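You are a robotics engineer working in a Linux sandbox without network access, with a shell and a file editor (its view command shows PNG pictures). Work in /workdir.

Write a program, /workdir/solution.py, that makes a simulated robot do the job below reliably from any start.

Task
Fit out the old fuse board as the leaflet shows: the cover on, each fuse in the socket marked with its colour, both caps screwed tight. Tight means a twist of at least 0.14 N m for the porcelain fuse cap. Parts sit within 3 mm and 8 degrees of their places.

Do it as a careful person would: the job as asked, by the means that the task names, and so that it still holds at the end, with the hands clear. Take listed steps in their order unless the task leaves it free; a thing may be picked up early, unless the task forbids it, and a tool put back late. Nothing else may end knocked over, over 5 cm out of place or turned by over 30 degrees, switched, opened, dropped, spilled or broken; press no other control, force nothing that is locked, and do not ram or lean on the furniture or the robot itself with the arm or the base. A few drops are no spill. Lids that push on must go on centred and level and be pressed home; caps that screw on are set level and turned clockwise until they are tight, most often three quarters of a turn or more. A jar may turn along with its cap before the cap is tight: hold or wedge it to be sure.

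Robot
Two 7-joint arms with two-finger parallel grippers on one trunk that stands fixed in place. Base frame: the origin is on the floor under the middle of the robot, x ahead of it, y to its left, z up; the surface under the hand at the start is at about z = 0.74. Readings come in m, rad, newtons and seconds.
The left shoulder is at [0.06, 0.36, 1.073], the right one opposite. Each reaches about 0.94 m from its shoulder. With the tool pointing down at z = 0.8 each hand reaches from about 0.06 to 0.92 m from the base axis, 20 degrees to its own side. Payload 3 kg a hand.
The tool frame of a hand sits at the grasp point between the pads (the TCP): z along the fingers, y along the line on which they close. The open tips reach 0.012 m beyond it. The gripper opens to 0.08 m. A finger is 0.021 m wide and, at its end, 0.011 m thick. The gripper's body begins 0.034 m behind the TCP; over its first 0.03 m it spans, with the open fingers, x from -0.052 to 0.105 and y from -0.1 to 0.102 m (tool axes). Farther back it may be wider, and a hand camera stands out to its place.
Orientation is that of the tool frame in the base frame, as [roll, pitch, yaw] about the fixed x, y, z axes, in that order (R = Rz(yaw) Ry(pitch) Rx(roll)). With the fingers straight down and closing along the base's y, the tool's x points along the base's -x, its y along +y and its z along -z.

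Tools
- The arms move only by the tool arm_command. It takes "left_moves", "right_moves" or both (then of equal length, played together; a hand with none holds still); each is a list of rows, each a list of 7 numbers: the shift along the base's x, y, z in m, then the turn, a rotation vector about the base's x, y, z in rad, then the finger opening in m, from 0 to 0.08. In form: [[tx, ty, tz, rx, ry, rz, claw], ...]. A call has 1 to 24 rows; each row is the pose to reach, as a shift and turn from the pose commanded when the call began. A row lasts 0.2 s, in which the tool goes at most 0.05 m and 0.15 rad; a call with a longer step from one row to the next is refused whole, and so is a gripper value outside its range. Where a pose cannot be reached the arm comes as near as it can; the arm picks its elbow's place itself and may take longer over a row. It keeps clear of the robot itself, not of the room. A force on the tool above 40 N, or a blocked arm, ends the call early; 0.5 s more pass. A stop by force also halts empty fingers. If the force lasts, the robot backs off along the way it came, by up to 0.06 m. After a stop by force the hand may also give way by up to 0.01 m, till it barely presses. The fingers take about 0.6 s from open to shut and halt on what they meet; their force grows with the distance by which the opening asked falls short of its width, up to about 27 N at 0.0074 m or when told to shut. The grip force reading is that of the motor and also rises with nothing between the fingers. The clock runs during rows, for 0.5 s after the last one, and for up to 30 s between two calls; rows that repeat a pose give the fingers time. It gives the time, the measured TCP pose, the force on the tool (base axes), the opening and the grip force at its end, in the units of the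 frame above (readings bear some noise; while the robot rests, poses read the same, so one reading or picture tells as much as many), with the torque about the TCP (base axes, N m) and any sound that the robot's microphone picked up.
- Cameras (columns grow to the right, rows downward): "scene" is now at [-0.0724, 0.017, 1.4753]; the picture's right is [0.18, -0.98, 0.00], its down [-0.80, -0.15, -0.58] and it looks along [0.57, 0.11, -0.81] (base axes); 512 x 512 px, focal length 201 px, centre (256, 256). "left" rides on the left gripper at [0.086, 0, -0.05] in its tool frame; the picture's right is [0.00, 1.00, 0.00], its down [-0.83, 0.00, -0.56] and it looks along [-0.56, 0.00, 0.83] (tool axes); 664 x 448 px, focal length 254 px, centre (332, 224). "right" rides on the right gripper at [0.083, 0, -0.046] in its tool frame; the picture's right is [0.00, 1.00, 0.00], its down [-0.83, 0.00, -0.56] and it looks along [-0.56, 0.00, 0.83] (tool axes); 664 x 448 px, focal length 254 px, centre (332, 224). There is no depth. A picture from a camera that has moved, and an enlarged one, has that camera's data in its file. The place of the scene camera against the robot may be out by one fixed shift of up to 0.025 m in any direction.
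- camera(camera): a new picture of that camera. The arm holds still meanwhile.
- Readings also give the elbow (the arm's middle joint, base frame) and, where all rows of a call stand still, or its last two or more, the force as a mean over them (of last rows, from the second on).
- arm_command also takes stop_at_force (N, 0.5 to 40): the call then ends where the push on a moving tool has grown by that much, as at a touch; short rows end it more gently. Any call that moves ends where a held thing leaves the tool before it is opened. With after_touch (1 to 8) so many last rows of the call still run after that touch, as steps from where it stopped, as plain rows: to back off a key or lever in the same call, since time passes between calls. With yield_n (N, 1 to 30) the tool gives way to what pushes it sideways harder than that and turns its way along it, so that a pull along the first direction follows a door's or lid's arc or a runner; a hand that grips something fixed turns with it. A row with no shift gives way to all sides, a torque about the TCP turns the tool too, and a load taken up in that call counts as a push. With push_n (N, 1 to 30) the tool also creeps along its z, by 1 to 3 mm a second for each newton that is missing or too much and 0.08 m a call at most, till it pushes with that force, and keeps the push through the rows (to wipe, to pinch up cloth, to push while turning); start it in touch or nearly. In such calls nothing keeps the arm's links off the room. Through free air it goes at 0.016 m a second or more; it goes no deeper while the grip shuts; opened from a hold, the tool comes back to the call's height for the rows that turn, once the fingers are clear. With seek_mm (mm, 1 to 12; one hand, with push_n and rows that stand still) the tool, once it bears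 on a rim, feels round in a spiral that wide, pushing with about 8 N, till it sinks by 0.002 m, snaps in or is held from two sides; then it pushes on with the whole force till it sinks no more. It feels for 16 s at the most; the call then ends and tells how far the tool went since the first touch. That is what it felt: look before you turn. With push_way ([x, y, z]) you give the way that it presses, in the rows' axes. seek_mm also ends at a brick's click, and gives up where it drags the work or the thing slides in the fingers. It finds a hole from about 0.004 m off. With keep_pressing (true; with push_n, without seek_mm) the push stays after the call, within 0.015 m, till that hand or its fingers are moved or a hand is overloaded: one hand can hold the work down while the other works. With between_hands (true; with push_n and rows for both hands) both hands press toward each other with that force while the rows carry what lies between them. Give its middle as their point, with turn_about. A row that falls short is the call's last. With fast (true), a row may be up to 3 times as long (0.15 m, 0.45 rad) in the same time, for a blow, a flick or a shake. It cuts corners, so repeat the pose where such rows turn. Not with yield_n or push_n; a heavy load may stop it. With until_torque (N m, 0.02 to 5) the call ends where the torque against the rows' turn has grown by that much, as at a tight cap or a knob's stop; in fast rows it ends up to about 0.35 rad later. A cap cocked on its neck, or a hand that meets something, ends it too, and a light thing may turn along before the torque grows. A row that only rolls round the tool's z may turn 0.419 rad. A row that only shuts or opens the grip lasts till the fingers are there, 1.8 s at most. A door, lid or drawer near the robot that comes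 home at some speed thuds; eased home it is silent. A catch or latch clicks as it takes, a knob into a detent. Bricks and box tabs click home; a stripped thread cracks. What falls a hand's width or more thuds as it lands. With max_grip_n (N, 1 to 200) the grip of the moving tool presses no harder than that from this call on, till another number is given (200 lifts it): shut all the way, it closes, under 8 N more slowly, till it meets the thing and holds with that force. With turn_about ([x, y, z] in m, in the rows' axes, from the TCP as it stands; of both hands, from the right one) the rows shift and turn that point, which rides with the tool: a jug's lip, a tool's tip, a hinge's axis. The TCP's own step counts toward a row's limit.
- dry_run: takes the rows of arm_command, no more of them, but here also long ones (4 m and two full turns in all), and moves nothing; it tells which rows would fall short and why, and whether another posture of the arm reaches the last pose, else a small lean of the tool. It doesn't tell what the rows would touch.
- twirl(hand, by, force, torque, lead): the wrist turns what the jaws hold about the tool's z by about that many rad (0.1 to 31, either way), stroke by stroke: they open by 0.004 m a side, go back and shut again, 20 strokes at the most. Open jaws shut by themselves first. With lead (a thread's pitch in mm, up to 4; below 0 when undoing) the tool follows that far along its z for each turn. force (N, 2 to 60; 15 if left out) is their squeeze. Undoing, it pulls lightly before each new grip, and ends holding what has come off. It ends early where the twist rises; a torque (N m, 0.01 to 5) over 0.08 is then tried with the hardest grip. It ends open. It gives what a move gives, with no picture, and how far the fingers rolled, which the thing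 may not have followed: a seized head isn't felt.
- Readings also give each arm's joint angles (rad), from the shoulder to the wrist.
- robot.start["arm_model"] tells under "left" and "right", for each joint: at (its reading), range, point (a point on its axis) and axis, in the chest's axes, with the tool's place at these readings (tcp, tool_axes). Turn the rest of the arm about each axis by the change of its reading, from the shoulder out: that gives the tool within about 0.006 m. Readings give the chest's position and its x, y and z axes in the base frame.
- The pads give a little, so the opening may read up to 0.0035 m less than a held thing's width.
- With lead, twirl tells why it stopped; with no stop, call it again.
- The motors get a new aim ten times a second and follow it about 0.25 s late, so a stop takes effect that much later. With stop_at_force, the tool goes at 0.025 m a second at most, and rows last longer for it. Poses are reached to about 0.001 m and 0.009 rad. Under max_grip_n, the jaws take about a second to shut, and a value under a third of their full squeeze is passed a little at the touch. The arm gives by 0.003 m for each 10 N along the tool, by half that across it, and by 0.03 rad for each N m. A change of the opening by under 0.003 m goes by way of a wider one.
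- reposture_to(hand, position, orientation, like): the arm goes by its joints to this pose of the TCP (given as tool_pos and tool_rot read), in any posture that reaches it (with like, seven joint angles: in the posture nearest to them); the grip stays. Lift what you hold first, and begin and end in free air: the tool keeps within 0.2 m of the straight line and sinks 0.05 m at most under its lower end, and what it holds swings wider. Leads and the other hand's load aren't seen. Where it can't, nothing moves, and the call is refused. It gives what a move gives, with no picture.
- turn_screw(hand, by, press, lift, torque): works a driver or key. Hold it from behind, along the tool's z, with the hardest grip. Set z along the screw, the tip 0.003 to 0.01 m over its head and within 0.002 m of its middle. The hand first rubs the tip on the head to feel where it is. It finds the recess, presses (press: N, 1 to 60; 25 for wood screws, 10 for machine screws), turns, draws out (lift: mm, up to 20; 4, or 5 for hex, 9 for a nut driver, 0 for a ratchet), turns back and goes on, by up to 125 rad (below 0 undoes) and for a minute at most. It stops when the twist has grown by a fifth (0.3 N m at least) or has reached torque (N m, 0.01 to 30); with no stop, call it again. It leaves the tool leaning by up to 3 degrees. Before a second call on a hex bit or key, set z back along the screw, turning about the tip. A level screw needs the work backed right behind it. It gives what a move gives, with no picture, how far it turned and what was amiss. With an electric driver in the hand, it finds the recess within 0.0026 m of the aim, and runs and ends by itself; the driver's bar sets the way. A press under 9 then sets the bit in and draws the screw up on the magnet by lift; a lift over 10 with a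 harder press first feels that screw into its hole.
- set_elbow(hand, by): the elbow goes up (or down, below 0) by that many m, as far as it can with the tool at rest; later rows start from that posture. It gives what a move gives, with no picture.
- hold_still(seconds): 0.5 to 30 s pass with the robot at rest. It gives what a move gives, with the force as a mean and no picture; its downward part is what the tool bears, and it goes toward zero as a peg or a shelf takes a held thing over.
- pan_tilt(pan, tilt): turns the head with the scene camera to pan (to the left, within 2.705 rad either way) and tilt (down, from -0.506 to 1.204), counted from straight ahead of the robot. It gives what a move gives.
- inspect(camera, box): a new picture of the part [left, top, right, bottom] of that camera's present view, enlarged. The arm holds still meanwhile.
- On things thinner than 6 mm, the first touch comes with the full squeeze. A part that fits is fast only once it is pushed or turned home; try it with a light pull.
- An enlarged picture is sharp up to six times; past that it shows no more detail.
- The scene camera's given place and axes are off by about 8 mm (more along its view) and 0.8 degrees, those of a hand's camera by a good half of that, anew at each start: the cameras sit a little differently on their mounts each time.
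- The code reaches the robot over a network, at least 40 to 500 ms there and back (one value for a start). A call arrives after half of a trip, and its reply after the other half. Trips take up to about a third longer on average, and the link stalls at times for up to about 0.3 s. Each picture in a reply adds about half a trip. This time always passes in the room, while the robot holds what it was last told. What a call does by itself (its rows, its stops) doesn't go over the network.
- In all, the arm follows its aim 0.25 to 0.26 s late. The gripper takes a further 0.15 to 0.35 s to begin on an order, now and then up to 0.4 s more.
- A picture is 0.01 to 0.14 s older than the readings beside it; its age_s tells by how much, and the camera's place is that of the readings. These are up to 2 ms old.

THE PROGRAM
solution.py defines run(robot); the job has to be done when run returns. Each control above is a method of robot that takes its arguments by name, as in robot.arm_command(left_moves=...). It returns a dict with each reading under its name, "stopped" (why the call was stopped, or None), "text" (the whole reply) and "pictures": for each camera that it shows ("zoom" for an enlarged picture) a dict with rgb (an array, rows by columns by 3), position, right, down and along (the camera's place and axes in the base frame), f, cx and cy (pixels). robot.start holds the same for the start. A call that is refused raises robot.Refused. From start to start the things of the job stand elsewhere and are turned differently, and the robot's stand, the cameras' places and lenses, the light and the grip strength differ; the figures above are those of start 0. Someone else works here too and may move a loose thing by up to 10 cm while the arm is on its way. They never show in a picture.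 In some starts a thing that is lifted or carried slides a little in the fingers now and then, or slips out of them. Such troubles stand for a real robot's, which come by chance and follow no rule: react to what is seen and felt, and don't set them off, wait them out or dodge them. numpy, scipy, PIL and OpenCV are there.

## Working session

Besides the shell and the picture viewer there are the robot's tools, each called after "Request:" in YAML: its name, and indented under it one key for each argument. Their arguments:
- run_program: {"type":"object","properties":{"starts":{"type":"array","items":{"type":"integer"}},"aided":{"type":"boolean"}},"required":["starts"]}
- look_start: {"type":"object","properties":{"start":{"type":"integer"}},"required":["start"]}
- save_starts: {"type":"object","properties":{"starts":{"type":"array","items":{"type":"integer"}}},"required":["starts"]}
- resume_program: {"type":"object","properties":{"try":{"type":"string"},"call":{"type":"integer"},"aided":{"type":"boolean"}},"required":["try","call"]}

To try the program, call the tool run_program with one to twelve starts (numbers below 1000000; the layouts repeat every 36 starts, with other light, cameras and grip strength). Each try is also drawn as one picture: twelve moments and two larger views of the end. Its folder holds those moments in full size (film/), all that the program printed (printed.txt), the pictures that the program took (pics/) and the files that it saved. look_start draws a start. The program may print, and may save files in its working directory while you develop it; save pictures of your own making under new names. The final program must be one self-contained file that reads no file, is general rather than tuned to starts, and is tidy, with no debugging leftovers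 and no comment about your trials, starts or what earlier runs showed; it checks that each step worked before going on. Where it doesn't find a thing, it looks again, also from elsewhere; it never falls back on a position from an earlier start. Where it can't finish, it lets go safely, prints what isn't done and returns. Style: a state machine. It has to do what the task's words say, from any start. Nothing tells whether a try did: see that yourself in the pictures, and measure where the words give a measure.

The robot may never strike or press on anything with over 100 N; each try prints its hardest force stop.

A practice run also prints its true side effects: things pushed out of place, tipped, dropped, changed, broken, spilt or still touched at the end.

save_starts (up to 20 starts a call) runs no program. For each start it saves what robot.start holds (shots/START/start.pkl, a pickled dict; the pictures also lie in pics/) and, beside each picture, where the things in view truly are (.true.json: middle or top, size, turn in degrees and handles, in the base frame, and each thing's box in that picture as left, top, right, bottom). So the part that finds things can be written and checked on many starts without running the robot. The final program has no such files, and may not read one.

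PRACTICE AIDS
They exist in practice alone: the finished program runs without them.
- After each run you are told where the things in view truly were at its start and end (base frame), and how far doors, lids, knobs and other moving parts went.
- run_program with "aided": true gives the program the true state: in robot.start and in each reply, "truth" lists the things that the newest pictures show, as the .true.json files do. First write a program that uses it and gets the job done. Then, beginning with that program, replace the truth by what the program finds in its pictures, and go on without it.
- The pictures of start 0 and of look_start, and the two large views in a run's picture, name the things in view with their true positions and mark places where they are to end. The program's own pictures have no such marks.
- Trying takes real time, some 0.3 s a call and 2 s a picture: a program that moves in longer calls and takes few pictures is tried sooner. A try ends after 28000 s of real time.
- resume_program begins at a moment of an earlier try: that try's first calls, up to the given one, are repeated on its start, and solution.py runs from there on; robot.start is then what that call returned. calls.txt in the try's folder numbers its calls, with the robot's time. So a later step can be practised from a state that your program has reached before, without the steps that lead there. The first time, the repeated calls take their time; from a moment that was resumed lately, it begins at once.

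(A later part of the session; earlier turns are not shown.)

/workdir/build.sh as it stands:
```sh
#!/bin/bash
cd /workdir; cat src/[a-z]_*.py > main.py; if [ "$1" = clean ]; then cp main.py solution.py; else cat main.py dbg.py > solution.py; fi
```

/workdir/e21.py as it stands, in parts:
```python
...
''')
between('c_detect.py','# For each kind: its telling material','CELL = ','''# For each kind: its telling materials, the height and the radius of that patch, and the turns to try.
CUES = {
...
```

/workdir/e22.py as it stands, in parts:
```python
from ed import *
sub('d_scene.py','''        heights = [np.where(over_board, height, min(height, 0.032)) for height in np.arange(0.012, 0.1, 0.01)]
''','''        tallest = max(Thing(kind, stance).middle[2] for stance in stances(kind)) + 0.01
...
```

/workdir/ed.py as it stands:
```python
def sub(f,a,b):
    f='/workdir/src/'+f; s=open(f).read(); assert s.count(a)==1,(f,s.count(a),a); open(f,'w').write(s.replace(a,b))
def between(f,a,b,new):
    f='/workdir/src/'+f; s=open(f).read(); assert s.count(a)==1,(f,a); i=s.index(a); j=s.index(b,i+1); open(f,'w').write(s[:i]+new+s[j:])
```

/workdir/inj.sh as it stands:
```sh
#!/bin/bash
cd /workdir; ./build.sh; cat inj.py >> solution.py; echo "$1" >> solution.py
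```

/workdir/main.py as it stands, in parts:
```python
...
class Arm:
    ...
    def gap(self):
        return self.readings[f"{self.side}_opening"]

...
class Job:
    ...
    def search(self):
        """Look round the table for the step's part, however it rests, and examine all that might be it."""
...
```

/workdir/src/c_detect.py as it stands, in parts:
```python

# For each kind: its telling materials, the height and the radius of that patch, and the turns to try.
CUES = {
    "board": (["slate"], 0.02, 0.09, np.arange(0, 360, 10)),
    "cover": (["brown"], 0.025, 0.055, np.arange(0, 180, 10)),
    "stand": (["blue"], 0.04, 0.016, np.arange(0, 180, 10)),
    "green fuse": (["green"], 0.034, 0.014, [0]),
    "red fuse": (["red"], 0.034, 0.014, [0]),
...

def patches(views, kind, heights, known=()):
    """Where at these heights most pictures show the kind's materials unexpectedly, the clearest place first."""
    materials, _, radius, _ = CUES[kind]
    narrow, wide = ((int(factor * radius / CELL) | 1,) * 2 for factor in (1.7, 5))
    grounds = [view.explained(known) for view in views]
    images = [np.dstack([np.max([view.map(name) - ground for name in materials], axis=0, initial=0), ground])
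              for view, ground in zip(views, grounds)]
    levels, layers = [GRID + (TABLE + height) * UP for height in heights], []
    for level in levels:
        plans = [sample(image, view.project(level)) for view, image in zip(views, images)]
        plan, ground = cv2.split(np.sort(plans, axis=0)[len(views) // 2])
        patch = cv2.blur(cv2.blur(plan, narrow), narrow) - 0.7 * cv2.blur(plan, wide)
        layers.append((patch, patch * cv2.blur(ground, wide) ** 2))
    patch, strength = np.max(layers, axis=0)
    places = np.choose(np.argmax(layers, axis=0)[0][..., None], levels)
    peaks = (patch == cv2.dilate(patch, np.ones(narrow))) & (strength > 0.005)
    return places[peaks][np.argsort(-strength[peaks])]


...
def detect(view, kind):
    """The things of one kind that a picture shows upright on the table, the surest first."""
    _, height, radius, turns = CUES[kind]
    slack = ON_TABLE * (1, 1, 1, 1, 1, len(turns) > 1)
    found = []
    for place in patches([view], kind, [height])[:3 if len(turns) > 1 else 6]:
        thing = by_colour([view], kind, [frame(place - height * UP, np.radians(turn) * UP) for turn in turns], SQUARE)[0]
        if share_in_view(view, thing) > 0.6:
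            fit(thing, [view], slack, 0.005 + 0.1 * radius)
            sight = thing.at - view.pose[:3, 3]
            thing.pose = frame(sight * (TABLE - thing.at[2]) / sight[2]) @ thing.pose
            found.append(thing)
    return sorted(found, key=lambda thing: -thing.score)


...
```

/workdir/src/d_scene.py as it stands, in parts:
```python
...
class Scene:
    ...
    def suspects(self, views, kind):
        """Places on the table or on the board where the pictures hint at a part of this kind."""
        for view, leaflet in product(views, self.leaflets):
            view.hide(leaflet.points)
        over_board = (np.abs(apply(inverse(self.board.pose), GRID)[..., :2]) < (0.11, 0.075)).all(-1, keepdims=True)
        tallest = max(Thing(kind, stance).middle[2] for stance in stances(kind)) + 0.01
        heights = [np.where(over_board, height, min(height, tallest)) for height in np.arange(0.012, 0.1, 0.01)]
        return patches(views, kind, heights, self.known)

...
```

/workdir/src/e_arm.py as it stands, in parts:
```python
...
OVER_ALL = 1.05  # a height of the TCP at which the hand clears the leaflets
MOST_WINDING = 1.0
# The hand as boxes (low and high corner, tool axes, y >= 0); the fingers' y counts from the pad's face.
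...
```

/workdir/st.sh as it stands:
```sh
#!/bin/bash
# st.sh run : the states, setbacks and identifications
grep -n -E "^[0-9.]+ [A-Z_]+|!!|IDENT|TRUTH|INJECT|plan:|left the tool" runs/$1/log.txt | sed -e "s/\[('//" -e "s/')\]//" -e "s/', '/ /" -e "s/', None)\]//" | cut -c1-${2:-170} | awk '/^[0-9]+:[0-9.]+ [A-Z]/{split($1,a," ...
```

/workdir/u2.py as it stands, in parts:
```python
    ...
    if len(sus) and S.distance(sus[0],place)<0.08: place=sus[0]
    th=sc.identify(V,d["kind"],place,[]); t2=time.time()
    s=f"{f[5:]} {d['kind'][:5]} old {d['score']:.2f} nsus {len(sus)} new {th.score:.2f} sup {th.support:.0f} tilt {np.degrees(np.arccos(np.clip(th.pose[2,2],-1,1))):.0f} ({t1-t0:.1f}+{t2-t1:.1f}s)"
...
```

```bash
cd /workdir && export OMP_NUM_THREADS=1 OPENBLAS_NUM_THREADS=1 && cat > e23.py <<'EOF'
from ed import *
sub('c_detect.py','# For each kind: its telling materials, the height and the radius of that patch, and the turns to try.','''# For each kind: its telling materials (the first shows when it is upright), the height and the radius of that
# patch, and the turns to try.''')
sub('c_detect.py','''def patches(views, kind, heights, known=()):
    """Where at these heights most pictures show the kind's materials unexpectedly, the clearest place first."""
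    materials, _, radius, _ = CUES[kind]
''','''def patches(views, materials, radius, heights, known=()):
    """Where at these heights most pictures show these materials unexpectedly, the clearest place first."""
''')
sub('c_detect.py','    _, height, radius, turns = CUES[kind]\n','    materials, height, radius, turns = CUES[kind]\n')
sub('c_detect.py','patches([view], kind, [height])','patches([view], materials[:1], radius, [height])')
sub('d_scene.py','''        return patches(views, kind, heights, self.known)''','''        materials, _, radius, _ = CUES[kind]
        return patches(views, materials, radius, heights, self.known)''')
EOF
python3 e23.py; ./build.sh; sed -i 's/sc.identify(V,d\["kind"\],place,\[\])/sc.identify(V,d["kind"],place,S.Thing(d["kind"],S.frame((0.2,0.5,0.74))))/' u2.py; ./st.sh 040_start24 200 | grep -v TRUTH; sed -n 352,362p runs/040_start24/log.txt | cut -c1-250
```

```text
1:FIND_BOARD 4:SURVEY 25:CHOOSE 26:PREPARE 
   plan: cost 0.98 right pick [ 0.304  0.579  0.759  0.     0.    -0.     1.292] gripcost 0.25 spot None
28:APPROACH 34:GRASP 42:CARRY 52:INSERT 64:CHECK 74:NEXT_STEP 75:CHOOSE 76:PREPARE 
   plan: cost 0.14 right pick [ 0.772  0.71   0.776  0.     0.    -0.     1.06 ] gripcost 0.00 spot None
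79:APPROACH 85:GRASP 93:CARRY 
   INJECT drop in carry 4 of 10
   !! Setback('the arm did not get to its pose')
98:RECOVER 102:SEARCH 
   IDENTIFY v19 at [0.655 0.06  0.762] -> score 0.88 support 200 middle [0.659 0.059 0.759] z-axis [ 0.239 -0.735  0.634] tilt 51
125:PREPARE 126:PREPARE 127:DRAG 
   INJECT drag [ 0.011 -0.033  0.   ]
   INJECT drag [-0.011  0.033  0.   ]
138:SEARCH 
   IDENTIFY v25 at [0.655 0.063 0.762] -> score 0.84 support 185 middle [0.658 0.063 0.757] z-axis [ 0.266 -0.827  0.496] tilt 60
161:PREPARE 
   plan: cost 3.95 left pick [-0.465  0.67   0.77   0.22   0.071 -0.    -0.009] gripcost 2.38 spot None
164:SURVEY 185:PREPARE 
   plan: cost 3.51 left pick [-0.465  0.67   0.77   0.22   0.071 -0.    -0.009] gripcost 2.38 spot None
187:APPROACH 192:GRASP 200:CARRY 
   !! Setback('the board is not seen where it was')
204:RECOVER 209:CARRY 255:INSERT 263:CHECK 273:SEAT 281:CHECK 291:NEXT_STEP 292:CHOOSE 293:PREPARE 
   plan: cost 0.27 left pick [-0.731  0.546  0.776 -0.     0.     0.    -0.578] gripcost 0.00 spot None
296:APPROACH 302:GRASP 310:CARRY 320:INSERT 328:CHECK 338:NEXT_STEP 339:CHOOSE 340:PREPARE 
   plan: cost 0.52 right pick [ 0.192  0.735  0.759  0.    -0.     0.     0.07 ] gripcost 0.00 spot None
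345:APPROACH 351:GRASP 359:CARRY 
   !! Setback('the arm did not get to its pose')
362:RECOVER 368:CARRY 378:INSERT 386:CHECK 396:TIGHTEN 442:CHECK 452:NEXT_STEP 453:CHOOSE 454:PREPARE 
   plan: cost 0.21 right pick [ 0.862  0.694  0.759  0.    -0.     0.    -0.076] gripcost 0.00 spot None
457:APPROACH 463:GRASP 471:CARRY 
   INJECT drop in carry 3 of 7
   !! Setback('the arm did not get to its pose')
476:RECOVER 480:SEARCH 
   IDENTIFY v66 at [0.592 0.108 0.752] -> score 0.72 support 150 middle [0.598 0.117 0.756] z-axis [-0.001  0.005 -1.   ] tilt 180
506:PREPARE 507:PREPARE 508:DRAG 
   INJECT drag [0.035 0.    0.   ]
517:SEARCH 
   IDENTIFY v72 at [0.586 0.111 0.752] -> score 0.69 support 130 middle [0.594 0.118 0.757] z-axis [ 0.03  -0.014 -0.999] tilt 178
541:PREPARE 
   plan: cost 4.20 right pick [ 0.73   0.716  0.76   0.055  0.365 -0.     1.453] gripcost 2.00 spot [ 0.681 -0.191  0.765]
544:APPROACH 550:GRASP 558:CARRY 
   !! Setback('the cap cannot be brought to its place as it is held')
560:RECOVER 565:CARRY 
   !! Setback('the cap cannot be brought to its place as it is held')
567:RECOVER 573:SET_ASIDE 575:CARRY 577:PUT_DOWN 590:SEARCH 
   IDENTIFY v83 at [0.658 0.111 0.752] -> score 0.72 support 148 middle [0.666 0.118 0.757] z-axis [ 0.01   0.006 -1.   ] tilt 179
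614:PREPARE 
   plan: cost 4.26 right pick [ 0.668  0.772  0.759  0.212 -0.353  0.    -0.913] gripcost 2.00 spot [ 0.681 -0.191  0.765]
617:APPROACH 622:GRASP 630:CARRY 632:PUT_DOWN 645:SEARCH 
   IDENTIFY v92 at [ 0.664 -0.186  0.752] -> score 0.90 support 209 middle [ 0.668 -0.191  0.756] z-axis [-0.747  0.664  0.015] tilt 89
669:PREPARE 
   plan: cost 4.24 right pick [ 0.278  0.629  0.759 -0.389 -0.437  0.     1.352] gripcost 2.30 spot None
671:APPROACH 677:GRASP 685:CARRY 695:INSERT 703:CHECK 713:TIGHTEN 759:CHECK 769:NEXT_STEP 770:FINISH 

      340.1 arm_command 1 rows  pos [0.7812, -0.2198, 0.8191] gap 0.0478 F [-0.5, -0.4, -0.7] Tz -0.01 W2.5  
      343.1 arm_command 2 rows {'stop_at_force': 4} pos [0.7815, -0.2193, 0.7628] gap 0.0478 F [0.1, -1.2, 0.3] Tz 0.01 W2.6  
    v053 zoom
      fit[refit] cap score 0.73 at [0.7812, -0.2197, 0.74] moved [-0.2 -0.5 -0.5] tilt 0.0
      344.9 arm_command 3 rows {'stop_at_force': 4} pos [0.7815, -0.2192, 0.7597] gap 0.0478 F [-0.6, -0.3, 0.7] Tz 0.00 W2.6  
      346.7 arm_command 1 rows  pos [0.7816, -0.2193, 0.7596] gap 0.0327 F [-0.3, 0.1, 0.4] Tz -0.03 W2.6  
      347.9 arm_command 2 rows  pos [0.7828, -0.2176, 0.8203] gap 0.0327 F [-0.1, 0.4, 0.4] Tz 0.01 W2.5  
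347.9 CARRY [('cap', 'green')]
      350.5 arm_command 5 rows  pos [0.7408, -0.0463, 0.8567] gap 0.0327 F [0.3, 0.9, -0.7] Tz 0.00 W2.4 J[2.9, -1.6, -1.6, 1.2, -1.6, 1.6, -0.2]  right hand out of reach, approached as far as the arm can: row 5 (row 5: joint 1 at its end (1 is at th
  !! Setback('the arm did not get to its pose')
350.5 RECOVER [('cap', 'green')]
```

```bash
cd /workdir && sed -n 336,372p runs/040_start24/log.txt | cut -c1-420 | grep -v fit; echo; sed -n 200,256p runs/040_start24/log.txt | cut -c1-200 | head -30;  echo; sed -n 541,578p runs/040_start24/log.txt | cut -c1-230
```

```text
321.8 NEXT_STEP [('red fuse', 'red')]
321.8 CHOOSE [('cap', 'green')]
321.8 PREPARE [('cap', 'green')]
      325.8 arm_command 4 rows  pos [0.6753, -0.0413, 1.0506] gap 0.0352 F [0.8, 0.8, -0.9] Tz 0.01 W0.5  
      332.0 arm_command 23 rows  pos [0.2747, 0.5541, 1.0989] gap 0.0352 F [0.3, -0.1, 0.4] Tz -0.02 W0.4  
      333.1 arm_command 2 rows  pos [0.2296, 0.5513, 1.1028] gap 0.0352 F [0.9, -0.5, 0.1] Tz -0.01 W0.3  
   plan: cost 0.52 right pick [ 0.192  0.735  0.759  0.    -0.     0.     0.07 ] gripcost 0.00 spot None
333.1 APPROACH [('cap', 'green')]
      338.0 arm_command 18 rows  pos [0.7812, -0.2199, 0.82] gap 0.0478 F [0.3, 0.4, 0.3] Tz 0.03 W2.5  
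    v052 whole
   loose: [('stand', [0.45, 0.088], 0.95), ('cap', [0.511, 0.166], 0.89), ('cap', [0.971, -0.427], 0.48), ('cap', [0.781, -0.219], 0.94)]
338.0 GRASP [('cap', 'green')]
      340.1 arm_command 1 rows  pos [0.7812, -0.2198, 0.8191] gap 0.0478 F [-0.5, -0.4, -0.7] Tz -0.01 W2.5  
      343.1 arm_command 2 rows {'stop_at_force': 4} pos [0.7815, -0.2193, 0.7628] gap 0.0478 F [0.1, -1.2, 0.3] Tz 0.01 W2.6  
    v053 zoom
      344.9 arm_command 3 rows {'stop_at_force': 4} pos [0.7815, -0.2192, 0.7597] gap 0.0478 F [-0.6, -0.3, 0.7] Tz 0.00 W2.6  
      346.7 arm_command 1 rows  pos [0.7816, -0.2193, 0.7596] gap 0.0327 F [-0.3, 0.1, 0.4] Tz -0.03 W2.6  
      347.9 arm_command 2 rows  pos [0.7828, -0.2176, 0.8203] gap 0.0327 F [-0.1, 0.4, 0.4] Tz 0.01 W2.5  
347.9 CARRY [('cap', 'green')]
      350.5 arm_command 5 rows  pos [0.7408, -0.0463, 0.8567] gap 0.0327 F [0.3, 0.9, -0.7] Tz 0.00 W2.4 J[2.9, -1.6, -1.6, 1.2, -1.6, 1.6, -0.2]  right hand out of reach, approached as far as the arm can: row 5 (row 5: joint 1 at its end (1 is at the shoulder); short by 0.033 m and 0.017 rad)
  !! Setback('the arm did not get to its pose')
350.5 RECOVER [('cap', 'green')]
      351.7 arm_command 5 rows  pos [0.7404, -0.0487, 0.9207] gap 0.0327 F [-0.9, 0.4, -0.1] Tz 0.00 W2.4 J[2.9, -1.5, -1.6, 1.2, -1.5, 1.6, -0.2]  right hand out of reach, approached as far as the arm can: row 2 (row 2: joint 1 at its end (1 is at the shoulder); short by 0.026 m and 0.0 rad)
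      353.3 arm_command 5 rows  pos [0.7336, -0.0547, 1.0144] gap 0.0327 F [-0.7, 0.2, 0.5] Tz 0.00 W2.4 J[2.9, -1.3, -1.6, 1.2, -1.3, 1.6, -0.3]  right hand out of reach, approached as far as the arm can: row 3 (row 3: joint 1 at its end (1 is at the shoulder); short by 0.038 m and 0.0 rad)
      355.7 arm_command 7 rows  pos [0.47, -0.1347, 1.0509] gap 0.0327 F [0.4, 0.2, -0.4] Tz 0.00 W1.5  
    v054 whole
   loose: [('stand', [0.45, 0.088], 0.95), ('cap', [0.511, 0.166], 0.89), ('cap', [0.971, -0.427], 0.48)]
355.7 CARRY [('cap', 'green')]
      360.2 arm_command 8 rows  pos [0.7284, -0.0209, 0.8698] gap 0.0327 F [-0.8, 0.0, 0.8] Tz 0.01 W0.4  
    v055 whole
    v056 zoom

220.1 CARRY [('green fuse', 'green')]
      223.9 arm_command 9 rows  pos [0.729, -0.009, 0.8693] gap 0.0197 F [0.4, -0.5, -1.1] Tz 0.03 W0.6  
    v038 whole
  !! Setback('the board is not seen where it was')
223.9 RECOVER [('green fuse', 'green')]
      226.7 arm_command 5 rows  pos [0.7288, -0.0107, 1.049] gap 0.0197 F [0.1, 0.6, -1.0] Tz -0.03 W0.7  
      229.2 arm_command 8 rows  pos [0.4761, 0.1161, 1.0505] gap 0.0200 F [-1.0, -0.1, -0.3] Tz 0.01 W0.9  
    v039 whole
   loose: [('cap', [0.781, -0.22], 1.0), ('stand', [0.45, 0.091], 0.98), ('red fuse', [0.466, -0.004], 0.92), ('cap', [0.511, 0.166], 0.89), ('cap', [0.971, -0.427], 0.48)]
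229.2 CARRY [('green fuse', 'green')]
      232.8 arm_command 8 rows  pos [0.7252, -0.0111, 0.8711] gap 0.0200 F [-0.3, -0.1, -1.2] Tz 0.00 W0.7  
    v040 whole
    v041 zoom
      fit[measure_hold] green fuse score 0.39 at [0.7305, -0.0198, 0.833] moved [ 0.5  0.1 -0.4] tilt 0.3
      fit[measure_hold] green fuse score 0.17 at [0.7298, -0.0188, 0.8273] moved [-0.2  1.1 -1.2] tilt 0.6
      fit[measure_hold] green fuse score 0.06 at [0.7304, -0.022, 0.8251] moved [ 0.5 -2.   1.6] tilt 0.3
      fit[measure_hold] green fuse score 0.07 at [0.7313, -0.0213, 0.8197] moved [ 1.3 -1.3  1.2] tilt 0.5
      fit[measure_hold] green fuse score 0.08 at [0.7304, -0.0197, 0.8144] moved [0.5 0.2 0.9] tilt 2.0
      fit[measure_hold] green fuse score 0.13 at [0.7301, -0.0205, 0.8089] moved [ 0.1 -0.5  0.4] tilt 0.2
      fit[measure_hold] green fuse score 0.34 at [0.7285, -0.0164, 0.8321] moved [ 2.1 -3.3 -0.1] tilt 4.3
      fit[measure_hold] green fuse score 0.13 at [0.7254, -0.0116, 0.8273] moved [-0.9  1.5  0.1] tilt 10.5
      fit[measure_hold] green fuse score 0.07 at [0.726, -0.012, 0.821] moved [-0.4  1.2 -1.2] tilt 10.6
      fit[measure_hold] green fuse score 0.11 at [0.7276, -0.0152, 0.819] moved [ 1.3 -2.1  1.8] tilt 15.8
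      fit[measure_hold] green fuse score 0.07 at [0.7266, -0.0127, 0.8138] moved [0.2 0.5 1.6] tilt 9.8
      fit[measure_hold] green fuse score 0.08 at [0.7265, -0.0137, 0.8078] moved [ 0.2 -0.6  0.6] tilt 11.4
      fit[measure_hold] green fuse score 0.34 at [0.7325, -0.0241, 0.8343] moved [-0.8  2.3 -1.9] tilt 6.8
      fit[measure_hold] green fuse score 0.19 at [0.7339, -0.0267, 0.8294] moved [ 0.5 -0.4 -1.9] tilt 11.0
      fit[measure_hold] green fuse score 0.09 at [0.7338, -0.026, 0.8261] moved [ 0.4  0.4 -0.1] tilt 10.9
      fit[measure_hold] green fuse score 0.06 at [0.7341, -0.0268, 0.8217] moved [ 0.8 -0.4  0.5] tilt 12.1
      fit[measure_hold] green fuse score 0.06 at [0.7347, -0.0279, 0.8166] moved [ 1.3 -1.5  0.4] tilt 11.0

569.0 PREPARE [('cap', 'red')]
   plan: cost 4.20 right pick [ 0.73   0.716  0.76   0.055  0.365 -0.     1.453] gripcost 2.00 spot [ 0.681 -0.191  0.765]
   cpu 10.8
569.0 APPROACH [('cap', 'red')]
      591.1 arm_command 22 rows  pos [0.5831, 0.1337, 0.8475] gap 0.0480 F [-0.3, 0.2, 0.0] Tz 0.04 W-0.5  
      592.6 arm_command 4 rows  pos [0.6144, 0.1142, 0.8156] gap 0.0480 F [0.0, -0.2, 0.2] Tz -0.02 W-0.4  
    v075 whole
      fit[refit] cap score 0.65 at [0.5915, 0.1174, 0.7721] moved [-1.8 -0.4 -1.1] tilt 178.1
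   loose: [('stand', [0.449, 0.088], 1.0), ('cap', [0.591, 0.117], 0.65)]
592.6 GRASP [('cap', 'red')]
      594.7 arm_command 1 rows  pos [0.6125, 0.1145, 0.8139] gap 0.0480 F [0.0, 0.3, 0.4] Tz -0.05 W-0.4  
      597.7 arm_command 2 rows {'stop_at_force': 4} pos [0.594, 0.1165, 0.7617] gap 0.0480 F [0.0, 0.3, 0.2] Tz -0.02 W-0.5  
    v076 zoom
      fit[refit] cap score 0.57 at [0.5889, 0.1183, 0.7729] moved [-2.5  0.9  0.8] tilt 178.1
      599.6 arm_command 4 rows {'stop_at_force': 4} pos [0.5882, 0.1176, 0.7594] gap 0.0480 F [0.1, 0.0, -0.9] Tz 0.02 W-0.5  
      601.9 arm_command 1 rows  pos [0.5882, 0.1175, 0.7595] gap 0.0328 F [-0.3, -0.2, 0.8] Tz 0.01 W-0.5  
      603.0 arm_command 2 rows  pos [0.5887, 0.1178, 0.8187] gap 0.0328 F [0.2, 0.4, -1.0] Tz 0.02 W-0.5  
603.0 CARRY [('cap', 'red')]
  !! Setback('the cap cannot be brought to its place as it is held')
603.0 RECOVER [('cap', 'red')]
      605.0 arm_command 6 rows  pos [0.5726, 0.1058, 1.0513] gap 0.0330 F [0.3, 0.0, 0.1] Tz 0.01 W-0.6  
      609.6 arm_command 19 rows  pos [0.4723, -0.1404, 1.0507] gap 0.0330 F [0.3, -0.6, 0.3] Tz 0.02 W-1.0  
    v077 whole
   loose: [('stand', [0.449, 0.088], 1.0)]
609.6 CARRY [('cap', 'red')]
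  !! Setback('the cap cannot be brought to its place as it is held')
609.6 RECOVER [('cap', 'red')]
      611.1 arm_command 2 rows  pos [0.4705, -0.1389, 1.1216] gap 0.0330 F [-0.1, -0.6, -0.1] Tz -0.04 W-1.0  
      613.7 reposture_to 0 rows  pos [0.4706, -0.1386, 1.1217] gap 0.0330 F [-0.7, 1.0, -0.7] Tz -0.01 W-0.0 J[0.5, -0.4, 0.0, 2.4, 0.0, 0.9, -0.0]  
      614.9 arm_command 2 rows  pos [0.4701, -0.1388, 1.0506] gap 0.0330 F [-0.2, -0.5, -0.4] Tz 0.04 W-0.0  
    v078 whole
   loose: [('stand', [0.449, 0.088], 1.0)]
614.9 SET_ASIDE [('cap', 'red')]
   cpu 57.3
614.9 CARRY [('cap', 'red')]
      647.9 arm_command 10 rows  pos [0.6719, 0.1207, 0.7855] gap 0.0326 F [-0.1, 0.0, -0.3] Tz -0.01 W-0.0  
647.9 PUT_DOWN [('cap', 'red')]
    v079 zoom
```

```bash
cd /workdir && cat > w5.py <<'EOF'
import glob,re,numpy as np
rows=[]
for f in sorted(glob.glob('runs/0[34]*/log.txt')):
    prev=None; st=''
    for k,l in enumerate(open(f),1):
        m=re.match(r"[0-9.]+ ([A-Z_]+) ",l)
        if m: st=m[1]
        m=re.search(r"(\w+) (\d+) rows .*pos (\[.*?\]) gap.* W(-?[0-9.]+)",l)
        if not m: continue
        cur=(np.array(eval(m[3])),float(m[4]))
        if prev is not None and (abs(cur[1])-abs(prev[1])>0.55 or abs(cur[1])>1.6 and abs(prev[1])<=1.6): print(f[5:-8],k,st,m[1],m[2],prev[0].round(2),prev[1],'->',cur[0].round(2),cur[1])
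        prev=cur
EOF
python3 w5.py; sed -n 161,168p runs/040_start24/log.txt | cut -c1-200
```

```text
038_start47 7 SURVEY arm_command 7 [ 0.45 -0.25  1.05] -0.1 -> [ 0.27 -0.03  1.05] -0.9
038_start47 13 SURVEY arm_command 9 [ 0.33 -0.22  1.05] -0.1 -> [ 0.45 -0.39  1.05] 0.7
038_start47 178 SEARCH arm_command 9 [ 0.38 -0.2   1.05] 0.2 -> [ 0.45 -0.42  1.05] 0.9
038_start47 186 SEARCH arm_command 9 [ 0.43 -0.27  1.05] -0.5 -> [ 0.42 -0.06  1.05] -1.3
039_start1 59 SEARCH arm_command 9 [ 0.75 -0.4   1.05] 0.7 -> [ 0.57 -0.23  1.05] 1.8
039_start1 376 SEARCH arm_command 9 [0.41 0.23 1.05] 0.5 -> [0.38 0.02 1.05] 1.3
039_start1 384 SEARCH arm_command 9 [0.41 0.23 1.05] -0.3 -> [0.52 0.42 1.05] -1.1
039_start1 414 CARRY arm_command 21 [0.55 0.18 0.82] 0.2 -> [0.64 0.01 0.87] -1.1
039_start1 435 RECOVER arm_command 21 [0.65 0.01 1.12] -1.1 -> [0.42 0.12 1.05] -2.0
039_start1 460 RECOVER arm_command 21 [0.65 0.01 1.12] -1.1 -> [0.42 0.12 1.05] -2.0
039_start1 480 SEARCH arm_command 6 [0.53 0.2  0.81] -1.1 -> [0.53 0.2  1.05] -2.1
039_start1 487 SEARCH arm_command 9 [0.41 0.23 1.05] 0.1 -> [0.37 0.02 1.05] 0.8
039_start1 521 CARRY arm_command 22 [0.55 0.18 0.82] -0.1 -> [0.65 0.01 0.87] -1.0
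039_start1 544 CARRY arm_command 22 [0.42 0.12 1.05] -1.0 -> [0.64 0.01 0.87] -2.2
039_start13 214 SEARCH arm_command 9 [ 0.79 -0.43  1.06] 0.5 -> [ 0.61 -0.24  1.05] 1.3
039_start13 671 PREPARE arm_command 24 [0.46 0.24 1.05] -0.0 -> [ 0.23 -0.55  1.1 ] 0.8
039_start13 732 SEARCH arm_command 9 [0.39 0.23 1.05] 0.5 -> [0.34 0.02 1.05] 1.3
039_start13 740 SEARCH arm_command 9 [0.39 0.23 1.05] -0.3 -> [0.5  0.41 1.05] -1.1
039_start13 757 APPROACH arm_command 10 [0.5  0.41 1.12] -0.1 -> [0.49 0.16 0.8 ] 0.7
039_start22 108 SEARCH arm_command 9 [ 0.31 -0.16  1.05] 0.2 -> [ 0.49 -0.31  1.05] 1.1
039_start22 114 SEARCH arm_command 9 [ 0.48 -0.29  1.05] 0.0 -> [ 0.33 -0.15  1.05] -0.6
039_start22 116 SEARCH arm_command 9 [ 0.33 -0.15  1.05] -0.6 -> [0.23 0.04 1.05] -1.4
039_start26 10 SURVEY arm_command 9 [ 0.39 -0.18  1.05] 0.1 -> [ 0.59 -0.3   1.05] 0.7
039_start26 56 SEARCH arm_command 9 [ 0.4  -0.22  1.05] 0.7 -> [ 0.62 -0.38  1.05] 1.8
039_start26 64 SEARCH arm_command 8 [ 0.37 -0.21  1.05] -0.3 -> [0.39 0.03 1.05] -1.3
039_start26 663 SEARCH arm_command 9 [ 0.74 -0.15  1.05] -0.5 -> [ 0.61 -0.36  1.05] -1.1
039_start29 46 SEARCH arm_command 9 [ 0.8  -0.51  1.05] 0.4 -> [ 0.69 -0.31  1.05] 1.0
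039_start29 217 APPROACH arm_command 22 [ 0.72 -0.14  0.88] 0.2 -> [ 0.59 -0.19  0.82] 0.8
039_start29 240 SEARCH arm_command 9 [ 0.44 -0.24  1.05] 0.9 -> [ 0.55 -0.44  1.05] 1.6
039_start29 248 SEARCH arm_command 9 [ 0.4  -0.29  1.05] -0.3 -> [ 0.48 -0.06  1.05] -1.4
039_start31 194 GRASP arm_command 13 [0.36 0.28 0.78] -0.2 -> [0.37 0.28 0.87] -0.8
039_start31 259 SEARCH arm_command 9 [ 0.45 -0.24  1.05] 0.5 -> [ 0.55 -0.45  1.05] 1.3
039_start31 311 SEARCH arm_command 9 [ 0.45 -0.29  1.05] 0.1 -> [ 0.38 -0.52  1.05] 0.9
039_start31 317 SEARCH arm_command 20 [ 0.24 -0.7   1.12] 0.1 -> [ 0.14 -0.06  1.05] -1.3
039_start31 323 SEARCH arm_command 10 [ 0.33 -0.21  1.05] 0.1 -> [ 0.36 -0.45  1.05] 1.0
039_start31 335 SEARCH arm_command 10 [ 0.34 -0.45  1.05] 0.4 -> [ 0.18 -0.63  1.05] 1.1
039_start31 388 SEARCH arm_command 9 [ 0.45 -0.24  1.05] 0.2 -> [ 0.55 -0.45  1.05] 0.9
039_start31 407 SEARCH arm_command 8 [ 0.33 -0.04  1.05] 0.7 -> [ 0.59 -0.09  1.05] 2.0
039_start31 449 SEARCH arm_command 24 [ 0.75 -0.33  1.05] 0.6 -> [ 0.45 -0.29  1.05] 1.9
039_start31 456 SEARCH arm_command 9 [ 0.37 -0.51  1.05] 0.3 -> [ 0.25 -0.7   1.05] 1.0
039_start31 460 SEARCH arm_command 20 [ 0.25 -0.7   1.12] 0.1 -> [ 0.14 -0.06  1.05] -1.4
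039_start31 466 SEARCH arm_command 10 [ 0.33 -0.21  1.05] 0.1 -> [ 0.36 -0.45  1.05] 0.9
039_start4 235 CARRY arm_command 19 [ 0.81 -0.12  0.82] 0.2 -> [ 0.64 -0.05  0.87] 1.1
039_start4 242 RECOVER arm_command 6 [ 0.64 -0.05  1.12] 0.2 -> [ 0.45 -0.16  1.05] 0.9
039_start4 246 CARRY arm_command 7 [ 0.45 -0.16  1.05] 0.9 -> [ 0.64 -0.05  0.87] 1.9
039_start9 82 SEARCH arm_command 9 [ 0.53 -0.17  1.05] 1.0 -> [ 0.74 -0.32  1.05] 2.3
039_start9 294 SEARCH arm_command 9 [0.57 0.1  1.05] 0.8 -> [ 0.53 -0.17  1.05] 2.1
040_start1 317 SEARCH arm_command 9 [0.43 0.15 1.05] 0.7 -> [ 0.43 -0.12  1.05] 2.0
040_start1 444 SEARCH arm_command 9 [0.36 0.12 1.05] -0.0 -> [0.59 0.2  1.05] -0.6
040_start13 178 SEARCH arm_command 9 [ 0.54 -0.48  1.05] 0.9 -> [ 0.62 -0.74  1.05] 2.3
040_start17 10 SURVEY arm_command 9 [ 0.42 -0.23  1.05] 0.1 -> [ 0.52 -0.4   1.05] 0.8
040_start17 101 SEARCH arm_command 15 [0.47 0.06 1.05] -0.1 -> [0.22 0.17 1.05] -0.7
040_start17 194 SEARCH arm_command 9 [ 0.25 -0.09  1.05] 0.4 -> [ 0.45 -0.18  1.05] 1.3
040_start17 202 SEARCH arm_command 9 [ 0.25 -0.09  1.05] -0.5 -> [0.1  0.07 1.05] -1.3
040_start17 232 CARRY arm_command 21 [0.33 0.03 0.82] -0.0 -> [ 0.5  -0.19  0.87] -1.4
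040_start17 375 GRASP arm_command 13 [0.44 0.05 0.76] -0.0 -> [0.44 0.05 0.85] -1.2
040_start17 384 SEARCH arm_command 4 [0.44 0.   0.89] -1.3 -> [ 0.44 -0.    1.05] -1.8
040_start17 397 SEARCH arm_command 9 [ 0.32 -0.11  1.05] -0.0 -> [0.19 0.07 1.05] -0.7
040_start17 432 SEARCH arm_command 9 [ 0.3  -0.16  1.05] -0.4 -> [ 0.15 -0.02  1.05] -1.1
040_start17 511 TIGHTEN arm_command 9 [ 0.51 -0.18  0.82] 0.1 -> [ 0.51 -0.18  0.82] 0.7
040_start17 564 SEARCH arm_command 9 [ 0.36 -0.1   1.05] 0.5 -> [ 0.53 -0.23  1.05] 1.3
040_start17 572 SEARCH arm_command 9 [ 0.31 -0.11  1.05] -0.5 -> [0.18 0.07 1.05] -1.4
040_start17 606 SEARCH arm_command 14 [ 0.42 -0.02  1.05] -0.0 -> [0.18 0.08 1.05] -1.0
040_start17 612 SEARCH arm_command 9 [ 0.31 -0.11  1.05] 0.5 -> [ 0.5  -0.24  1.05] 1.4
040_start17 618 SEARCH arm_command 9 [ 0.49 -0.23  1.05] 0.0 -> [ 0.31 -0.11  1.05] -0.6
040_start17 620 SEARCH arm_command 9 [ 0.31 -0.11  1.05] -0.6 -> [0.18 0.07 1.05] -1.4
040_start17 671 SEARCH arm_command 9 [ 0.3  -0.13  1.05] 0.1 -> [ 0.47 -0.25  1.05] 0.8
040_start17 677 SEARCH arm_command 9 [ 0.29 -0.13  1.05] 0.0 -> [0.17 0.05 1.05] -0.7
040_start17 734 RECOVER arm_command 6 [ 0.56 -0.15  1.05] 0.9 -> [0.37 0.01 1.05] 2.4
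040_start24 162 PREPARE arm_command 22 [0.45 0.17 1.05] 0.1 -> [ 0.23 -0.55  1.11] 0.9
040_start24 346 APPROACH arm_command 18 [0.23 0.55 1.1 ] 0.3 -> [ 0.78 -0.22  0.82] 2.5
040_start24 657 SEARCH arm_command 8 [ 0.43 -0.25  1.05] -0.0 -> [ 0.5  -0.01  1.05] -0.6
040_start24 686 CARRY arm_command 15 [ 0.66 -0.19  0.82] -0.4 -> [ 0.68 -0.05  0.87] -1.0
040_start26 10 SURVEY arm_command 9 [ 0.39 -0.18  1.05] 0.1 -> [ 0.59 -0.3   1.05] 0.7
040_start26 200 SEARCH arm_command 9 [ 0.35 -0.17  1.05] 0.7 -> [ 0.59 -0.29  1.05] 1.7
040_start26 208 SEARCH arm_command 9 [ 0.43 -0.27  1.05] -0.1 -> [ 0.5  -0.04  1.05] -0.7
040_start26 332 SEARCH arm_command 9 [ 0.36 -0.19  1.05] 0.2 -> [ 0.59 -0.32  1.05] 1.1
040_start26 416 SEARCH arm_command 9 [ 0.27 -0.1   1.05] 0.0 -> [ 0.5  -0.14  1.05] 0.8
040_start26 428 SEARCH arm_command 9 [ 0.43 -0.01  1.05] 0.1 -> [ 0.45 -0.24  1.05] 0.7
040_start26 430 SEARCH arm_command 9 [ 0.45 -0.24  1.05] 0.7 -> [ 0.55 -0.45  1.05] 1.5
040_start26 438 SEARCH arm_command 8 [ 0.38 -0.14  1.05] -0.5 -> [0.36 0.08 1.05] -1.6
040_start26 482 SEARCH arm_command 9 [ 0.39 -0.19  1.05] 0.4 -> [ 0.61 -0.33  1.05] 1.3
040_start26 518 SEARCH arm_command 9 [ 0.28 -0.1   1.05] -0.0 -> [0.22 0.1  1.05] -0.8
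040_start26 552 SEARCH arm_command 9 [ 0.45 -0.24  1.05] 0.4 -> [ 0.55 -0.45  1.05] 1.2
040_start26 560 SEARCH arm_command 9 [ 0.27 -0.09  1.05] -0.7 -> [0.17 0.02 1.05] -1.3
040_start26 717 SEARCH arm_command 9 [ 0.44 -0.25  1.05] -0.0 -> [ 0.53 -0.44  1.05] 0.6
040_start26 723 SEARCH arm_command 9 [ 0.43 -0.26  1.05] -0.1 -> [ 0.41 -0.03  1.05] -0.7
040_start8 10 SURVEY arm_command 9 [ 0.34 -0.23  1.05] 0.0 -> [ 0.45 -0.39  1.05] 0.9
040_start8 139 CARRY arm_command 17 [0.45 0.02 0.84] 0.4 -> [ 0.44 -0.14  0.87] 1.1
040_start8 187 CARRY arm_command 5 [ 0.51 -0.33  0.82] 1.0 -> [ 0.44 -0.2   0.87] 1.6
040_start8 203 INSERT arm_command 4 [ 0.44 -0.2   0.82] 1.2 -> [ 0.44 -0.2   0.88] 1.7
040_start8 303 SEARCH arm_command 14 [ 0.44 -0.14  1.05] 0.0 -> [ 0.23 -0.    1.05] -0.8
040_start8 307 SEARCH arm_command 9 [ 0.36 -0.18  1.05] -0.1 -> [ 0.45 -0.4   1.05] 0.7
040_start8 313 SEARCH arm_command 9 [ 0.3  -0.05  1.05] -0.1 -> [0.18 0.09 1.05] -0.7
040_start8 327 SEARCH arm_command 9 [ 0.34 -0.19  1.05] 0.1 -> [ 0.45 -0.32  1.05] 0.9
040_start8 339 SEARCH arm_command 9 [ 0.66 -0.01  1.05] 0.6 -> [0.48 0.04 1.05] 1.2
040_start8 355 SEARCH arm_command 10 [ 0.25 -0.02  1.05] 0.0 -> [ 0.38 -0.21  1.05] 0.8
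040_start8 357 SEARCH arm_command 10 [ 0.38 -0.21  1.05] 0.8 -> [ 0.45 -0.42  1.05] 1.4
040_start8 365 SEARCH arm_command 9 [ 0.26 -0.08  1.05] -0.7 -> [0.18 0.07 1.05] -1.5
040_start8 395 SEARCH arm_command 9 [ 0.45 -0.25  1.05] 0.9 -> [ 0.55 -0.45  1.05] 1.6
040_start8 533 SEARCH arm_command 9 [ 0.36 -0.22  1.05] 0.3 -> [ 0.4  -0.39  1.05] 1.0
040_start8 543 SEARCH arm_command 12 [ 0.4  -0.39  1.05] 1.0 -> [ 0.72 -0.73  1.05] 2.6
040_start8 561 SEARCH arm_command 9 [ 0.45 -0.3   1.05] 0.2 -> [ 0.37 -0.52  1.05] 0.9
040_start8 563 SEARCH arm_command 10 [ 0.37 -0.52  1.05] 0.9 -> [ 0.25 -0.7   1.05] 1.5
040_start8 567 SEARCH arm_command 11 [ 0.25 -0.7   1.12] 0.1 -> [ 0.27 -0.32  1.05] -1.0
040_start8 581 SEARCH arm_command 10 [ 0.27 -0.3   1.05] -0.9 -> [ 0.48 -0.5   1.05] -1.6
040_start8 583 SEARCH arm_command 2 [ 0.48 -0.5   1.05] -1.6 -> [ 0.48 -0.5   1.12] -1.7
040_start8 587 SEARCH arm_command 8 [ 0.29 -0.61  1.05] 0.4 -> [ 0.16 -0.79  1.05] 1.2
040_start8 603 SEARCH arm_command 9 [ 0.23 -0.59  1.05] -0.6 -> [ 0.32 -0.47  1.05] -1.2
040_start8 615 SEARCH arm_command 13 [ 0.33 -0.47  1.12] -0.4 -> [ 0.14 -0.06  1.05] -1.0
040_start8 621 SEARCH arm_command 10 [ 0.33 -0.21  1.05] 0.1 -> [ 0.36 -0.46  1.05] 1.0
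040_start8 641 SEARCH arm_command 8 [ 0.25 -0.08  1.05] 0.2 -> [ 0.49 -0.1   1.05] 1.1
040_start8 662 SEARCH arm_command 9 [ 0.35 -0.18  1.05] 0.1 -> [ 0.51 -0.35  1.05] 0.9
040_start8 682 SEARCH arm_command 9 [ 0.34 -0.19  1.05] 0.3 -> [ 0.45 -0.32  1.05] 1.0
040_start8 726 SEARCH arm_command 10 [ 0.38 -0.21  1.05] 0.0 -> [ 0.45 -0.43  1.05] 0.7
040_start8 732 SEARCH arm_command 9 [ 0.25 -0.08  1.05] -0.2 -> [0.19 0.07 1.05] -1.0
040_start8 762 SEARCH arm_command 9 [ 0.45 -0.24  1.05] 0.7 -> [ 0.55 -0.45  1.05] 1.5
040_start8 888 SEARCH arm_command 9 [ 0.35 -0.22  1.05] 0.0 -> [ 0.25 -0.07  1.05] -0.7
040_start8 930 SEARCH arm_command 9 [ 0.37 -0.51  1.05] 0.4 -> [ 0.25 -0.7   1.05] 1.1
040_start8 934 SEARCH arm_command 11 [ 0.25 -0.7   1.12] 0.1 -> [ 0.28 -0.31  1.05] -1.0
040_start8 948 SEARCH arm_command 10 [ 0.27 -0.3   1.05] -0.9 -> [ 0.48 -0.5   1.05] -1.6
040_start8 950 SEARCH arm_command 2 [ 0.48 -0.5   1.05] -1.6 -> [ 0.47 -0.5   1.12] -1.7
040_start8 954 SEARCH arm_command 8 [ 0.29 -0.61  1.05] 0.4 -> [ 0.15 -0.79  1.05] 1.2
040_start8 970 SEARCH arm_command 9 [ 0.23 -0.59  1.05] -0.6 -> [ 0.33 -0.48  1.05] -1.2
040_start8 982 SEARCH arm_command 13 [ 0.33 -0.48  1.12] -0.4 -> [ 0.14 -0.06  1.05] -1.0
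040_start8 992 SEARCH arm_command 9 [ 0.26 -0.03  1.05] -0.3 -> [0.16 0.07 1.05] -0.9
171.7 PREPARE [('green fuse', 'green')]
      183.2 arm_command 22 rows  pos [0.2269, -0.5529, 1.1054] gap 0.0798 F [1.1, -0.5, 0.8] Tz 0.00 W0.9  
   plan: cost 3.95 left pick [-0.465  0.67   0.77   0.22   0.071 -0.    -0.009] gripcost 2.38 spot None
183.2 SURVEY [('green fuse', 'green')]
      187.8 arm_command 15 rows  pos [0.7077, 0.2109, 1.0493] gap 0.0802 F [0.2, -0.2, -0.1] Tz -0.01 W-0.3  
    v028 whole
    v029 zoom
      190.9 arm_command 8 rows  pos [0.5013, 0.1004, 1.0501] gap 0.0802 F [0.2, 1.1, -0.2] Tz -0.01 W-0.2  
```

```bash
cd /workdir && sed -i 's/^MOST_WINDING = 1.0/MOST_WINDING = 0.7/' src/e_arm.py && cp -r src bak/src_e23 && ./inj.sh 'DROP={"cover":0.3,"green fuse":0.3,"red fuse":0.3,"cap":0.7}; LIFT_SHARE=0.3; FLING=0.4' && python3 -c "import solution"
```

```text
(no output)
```

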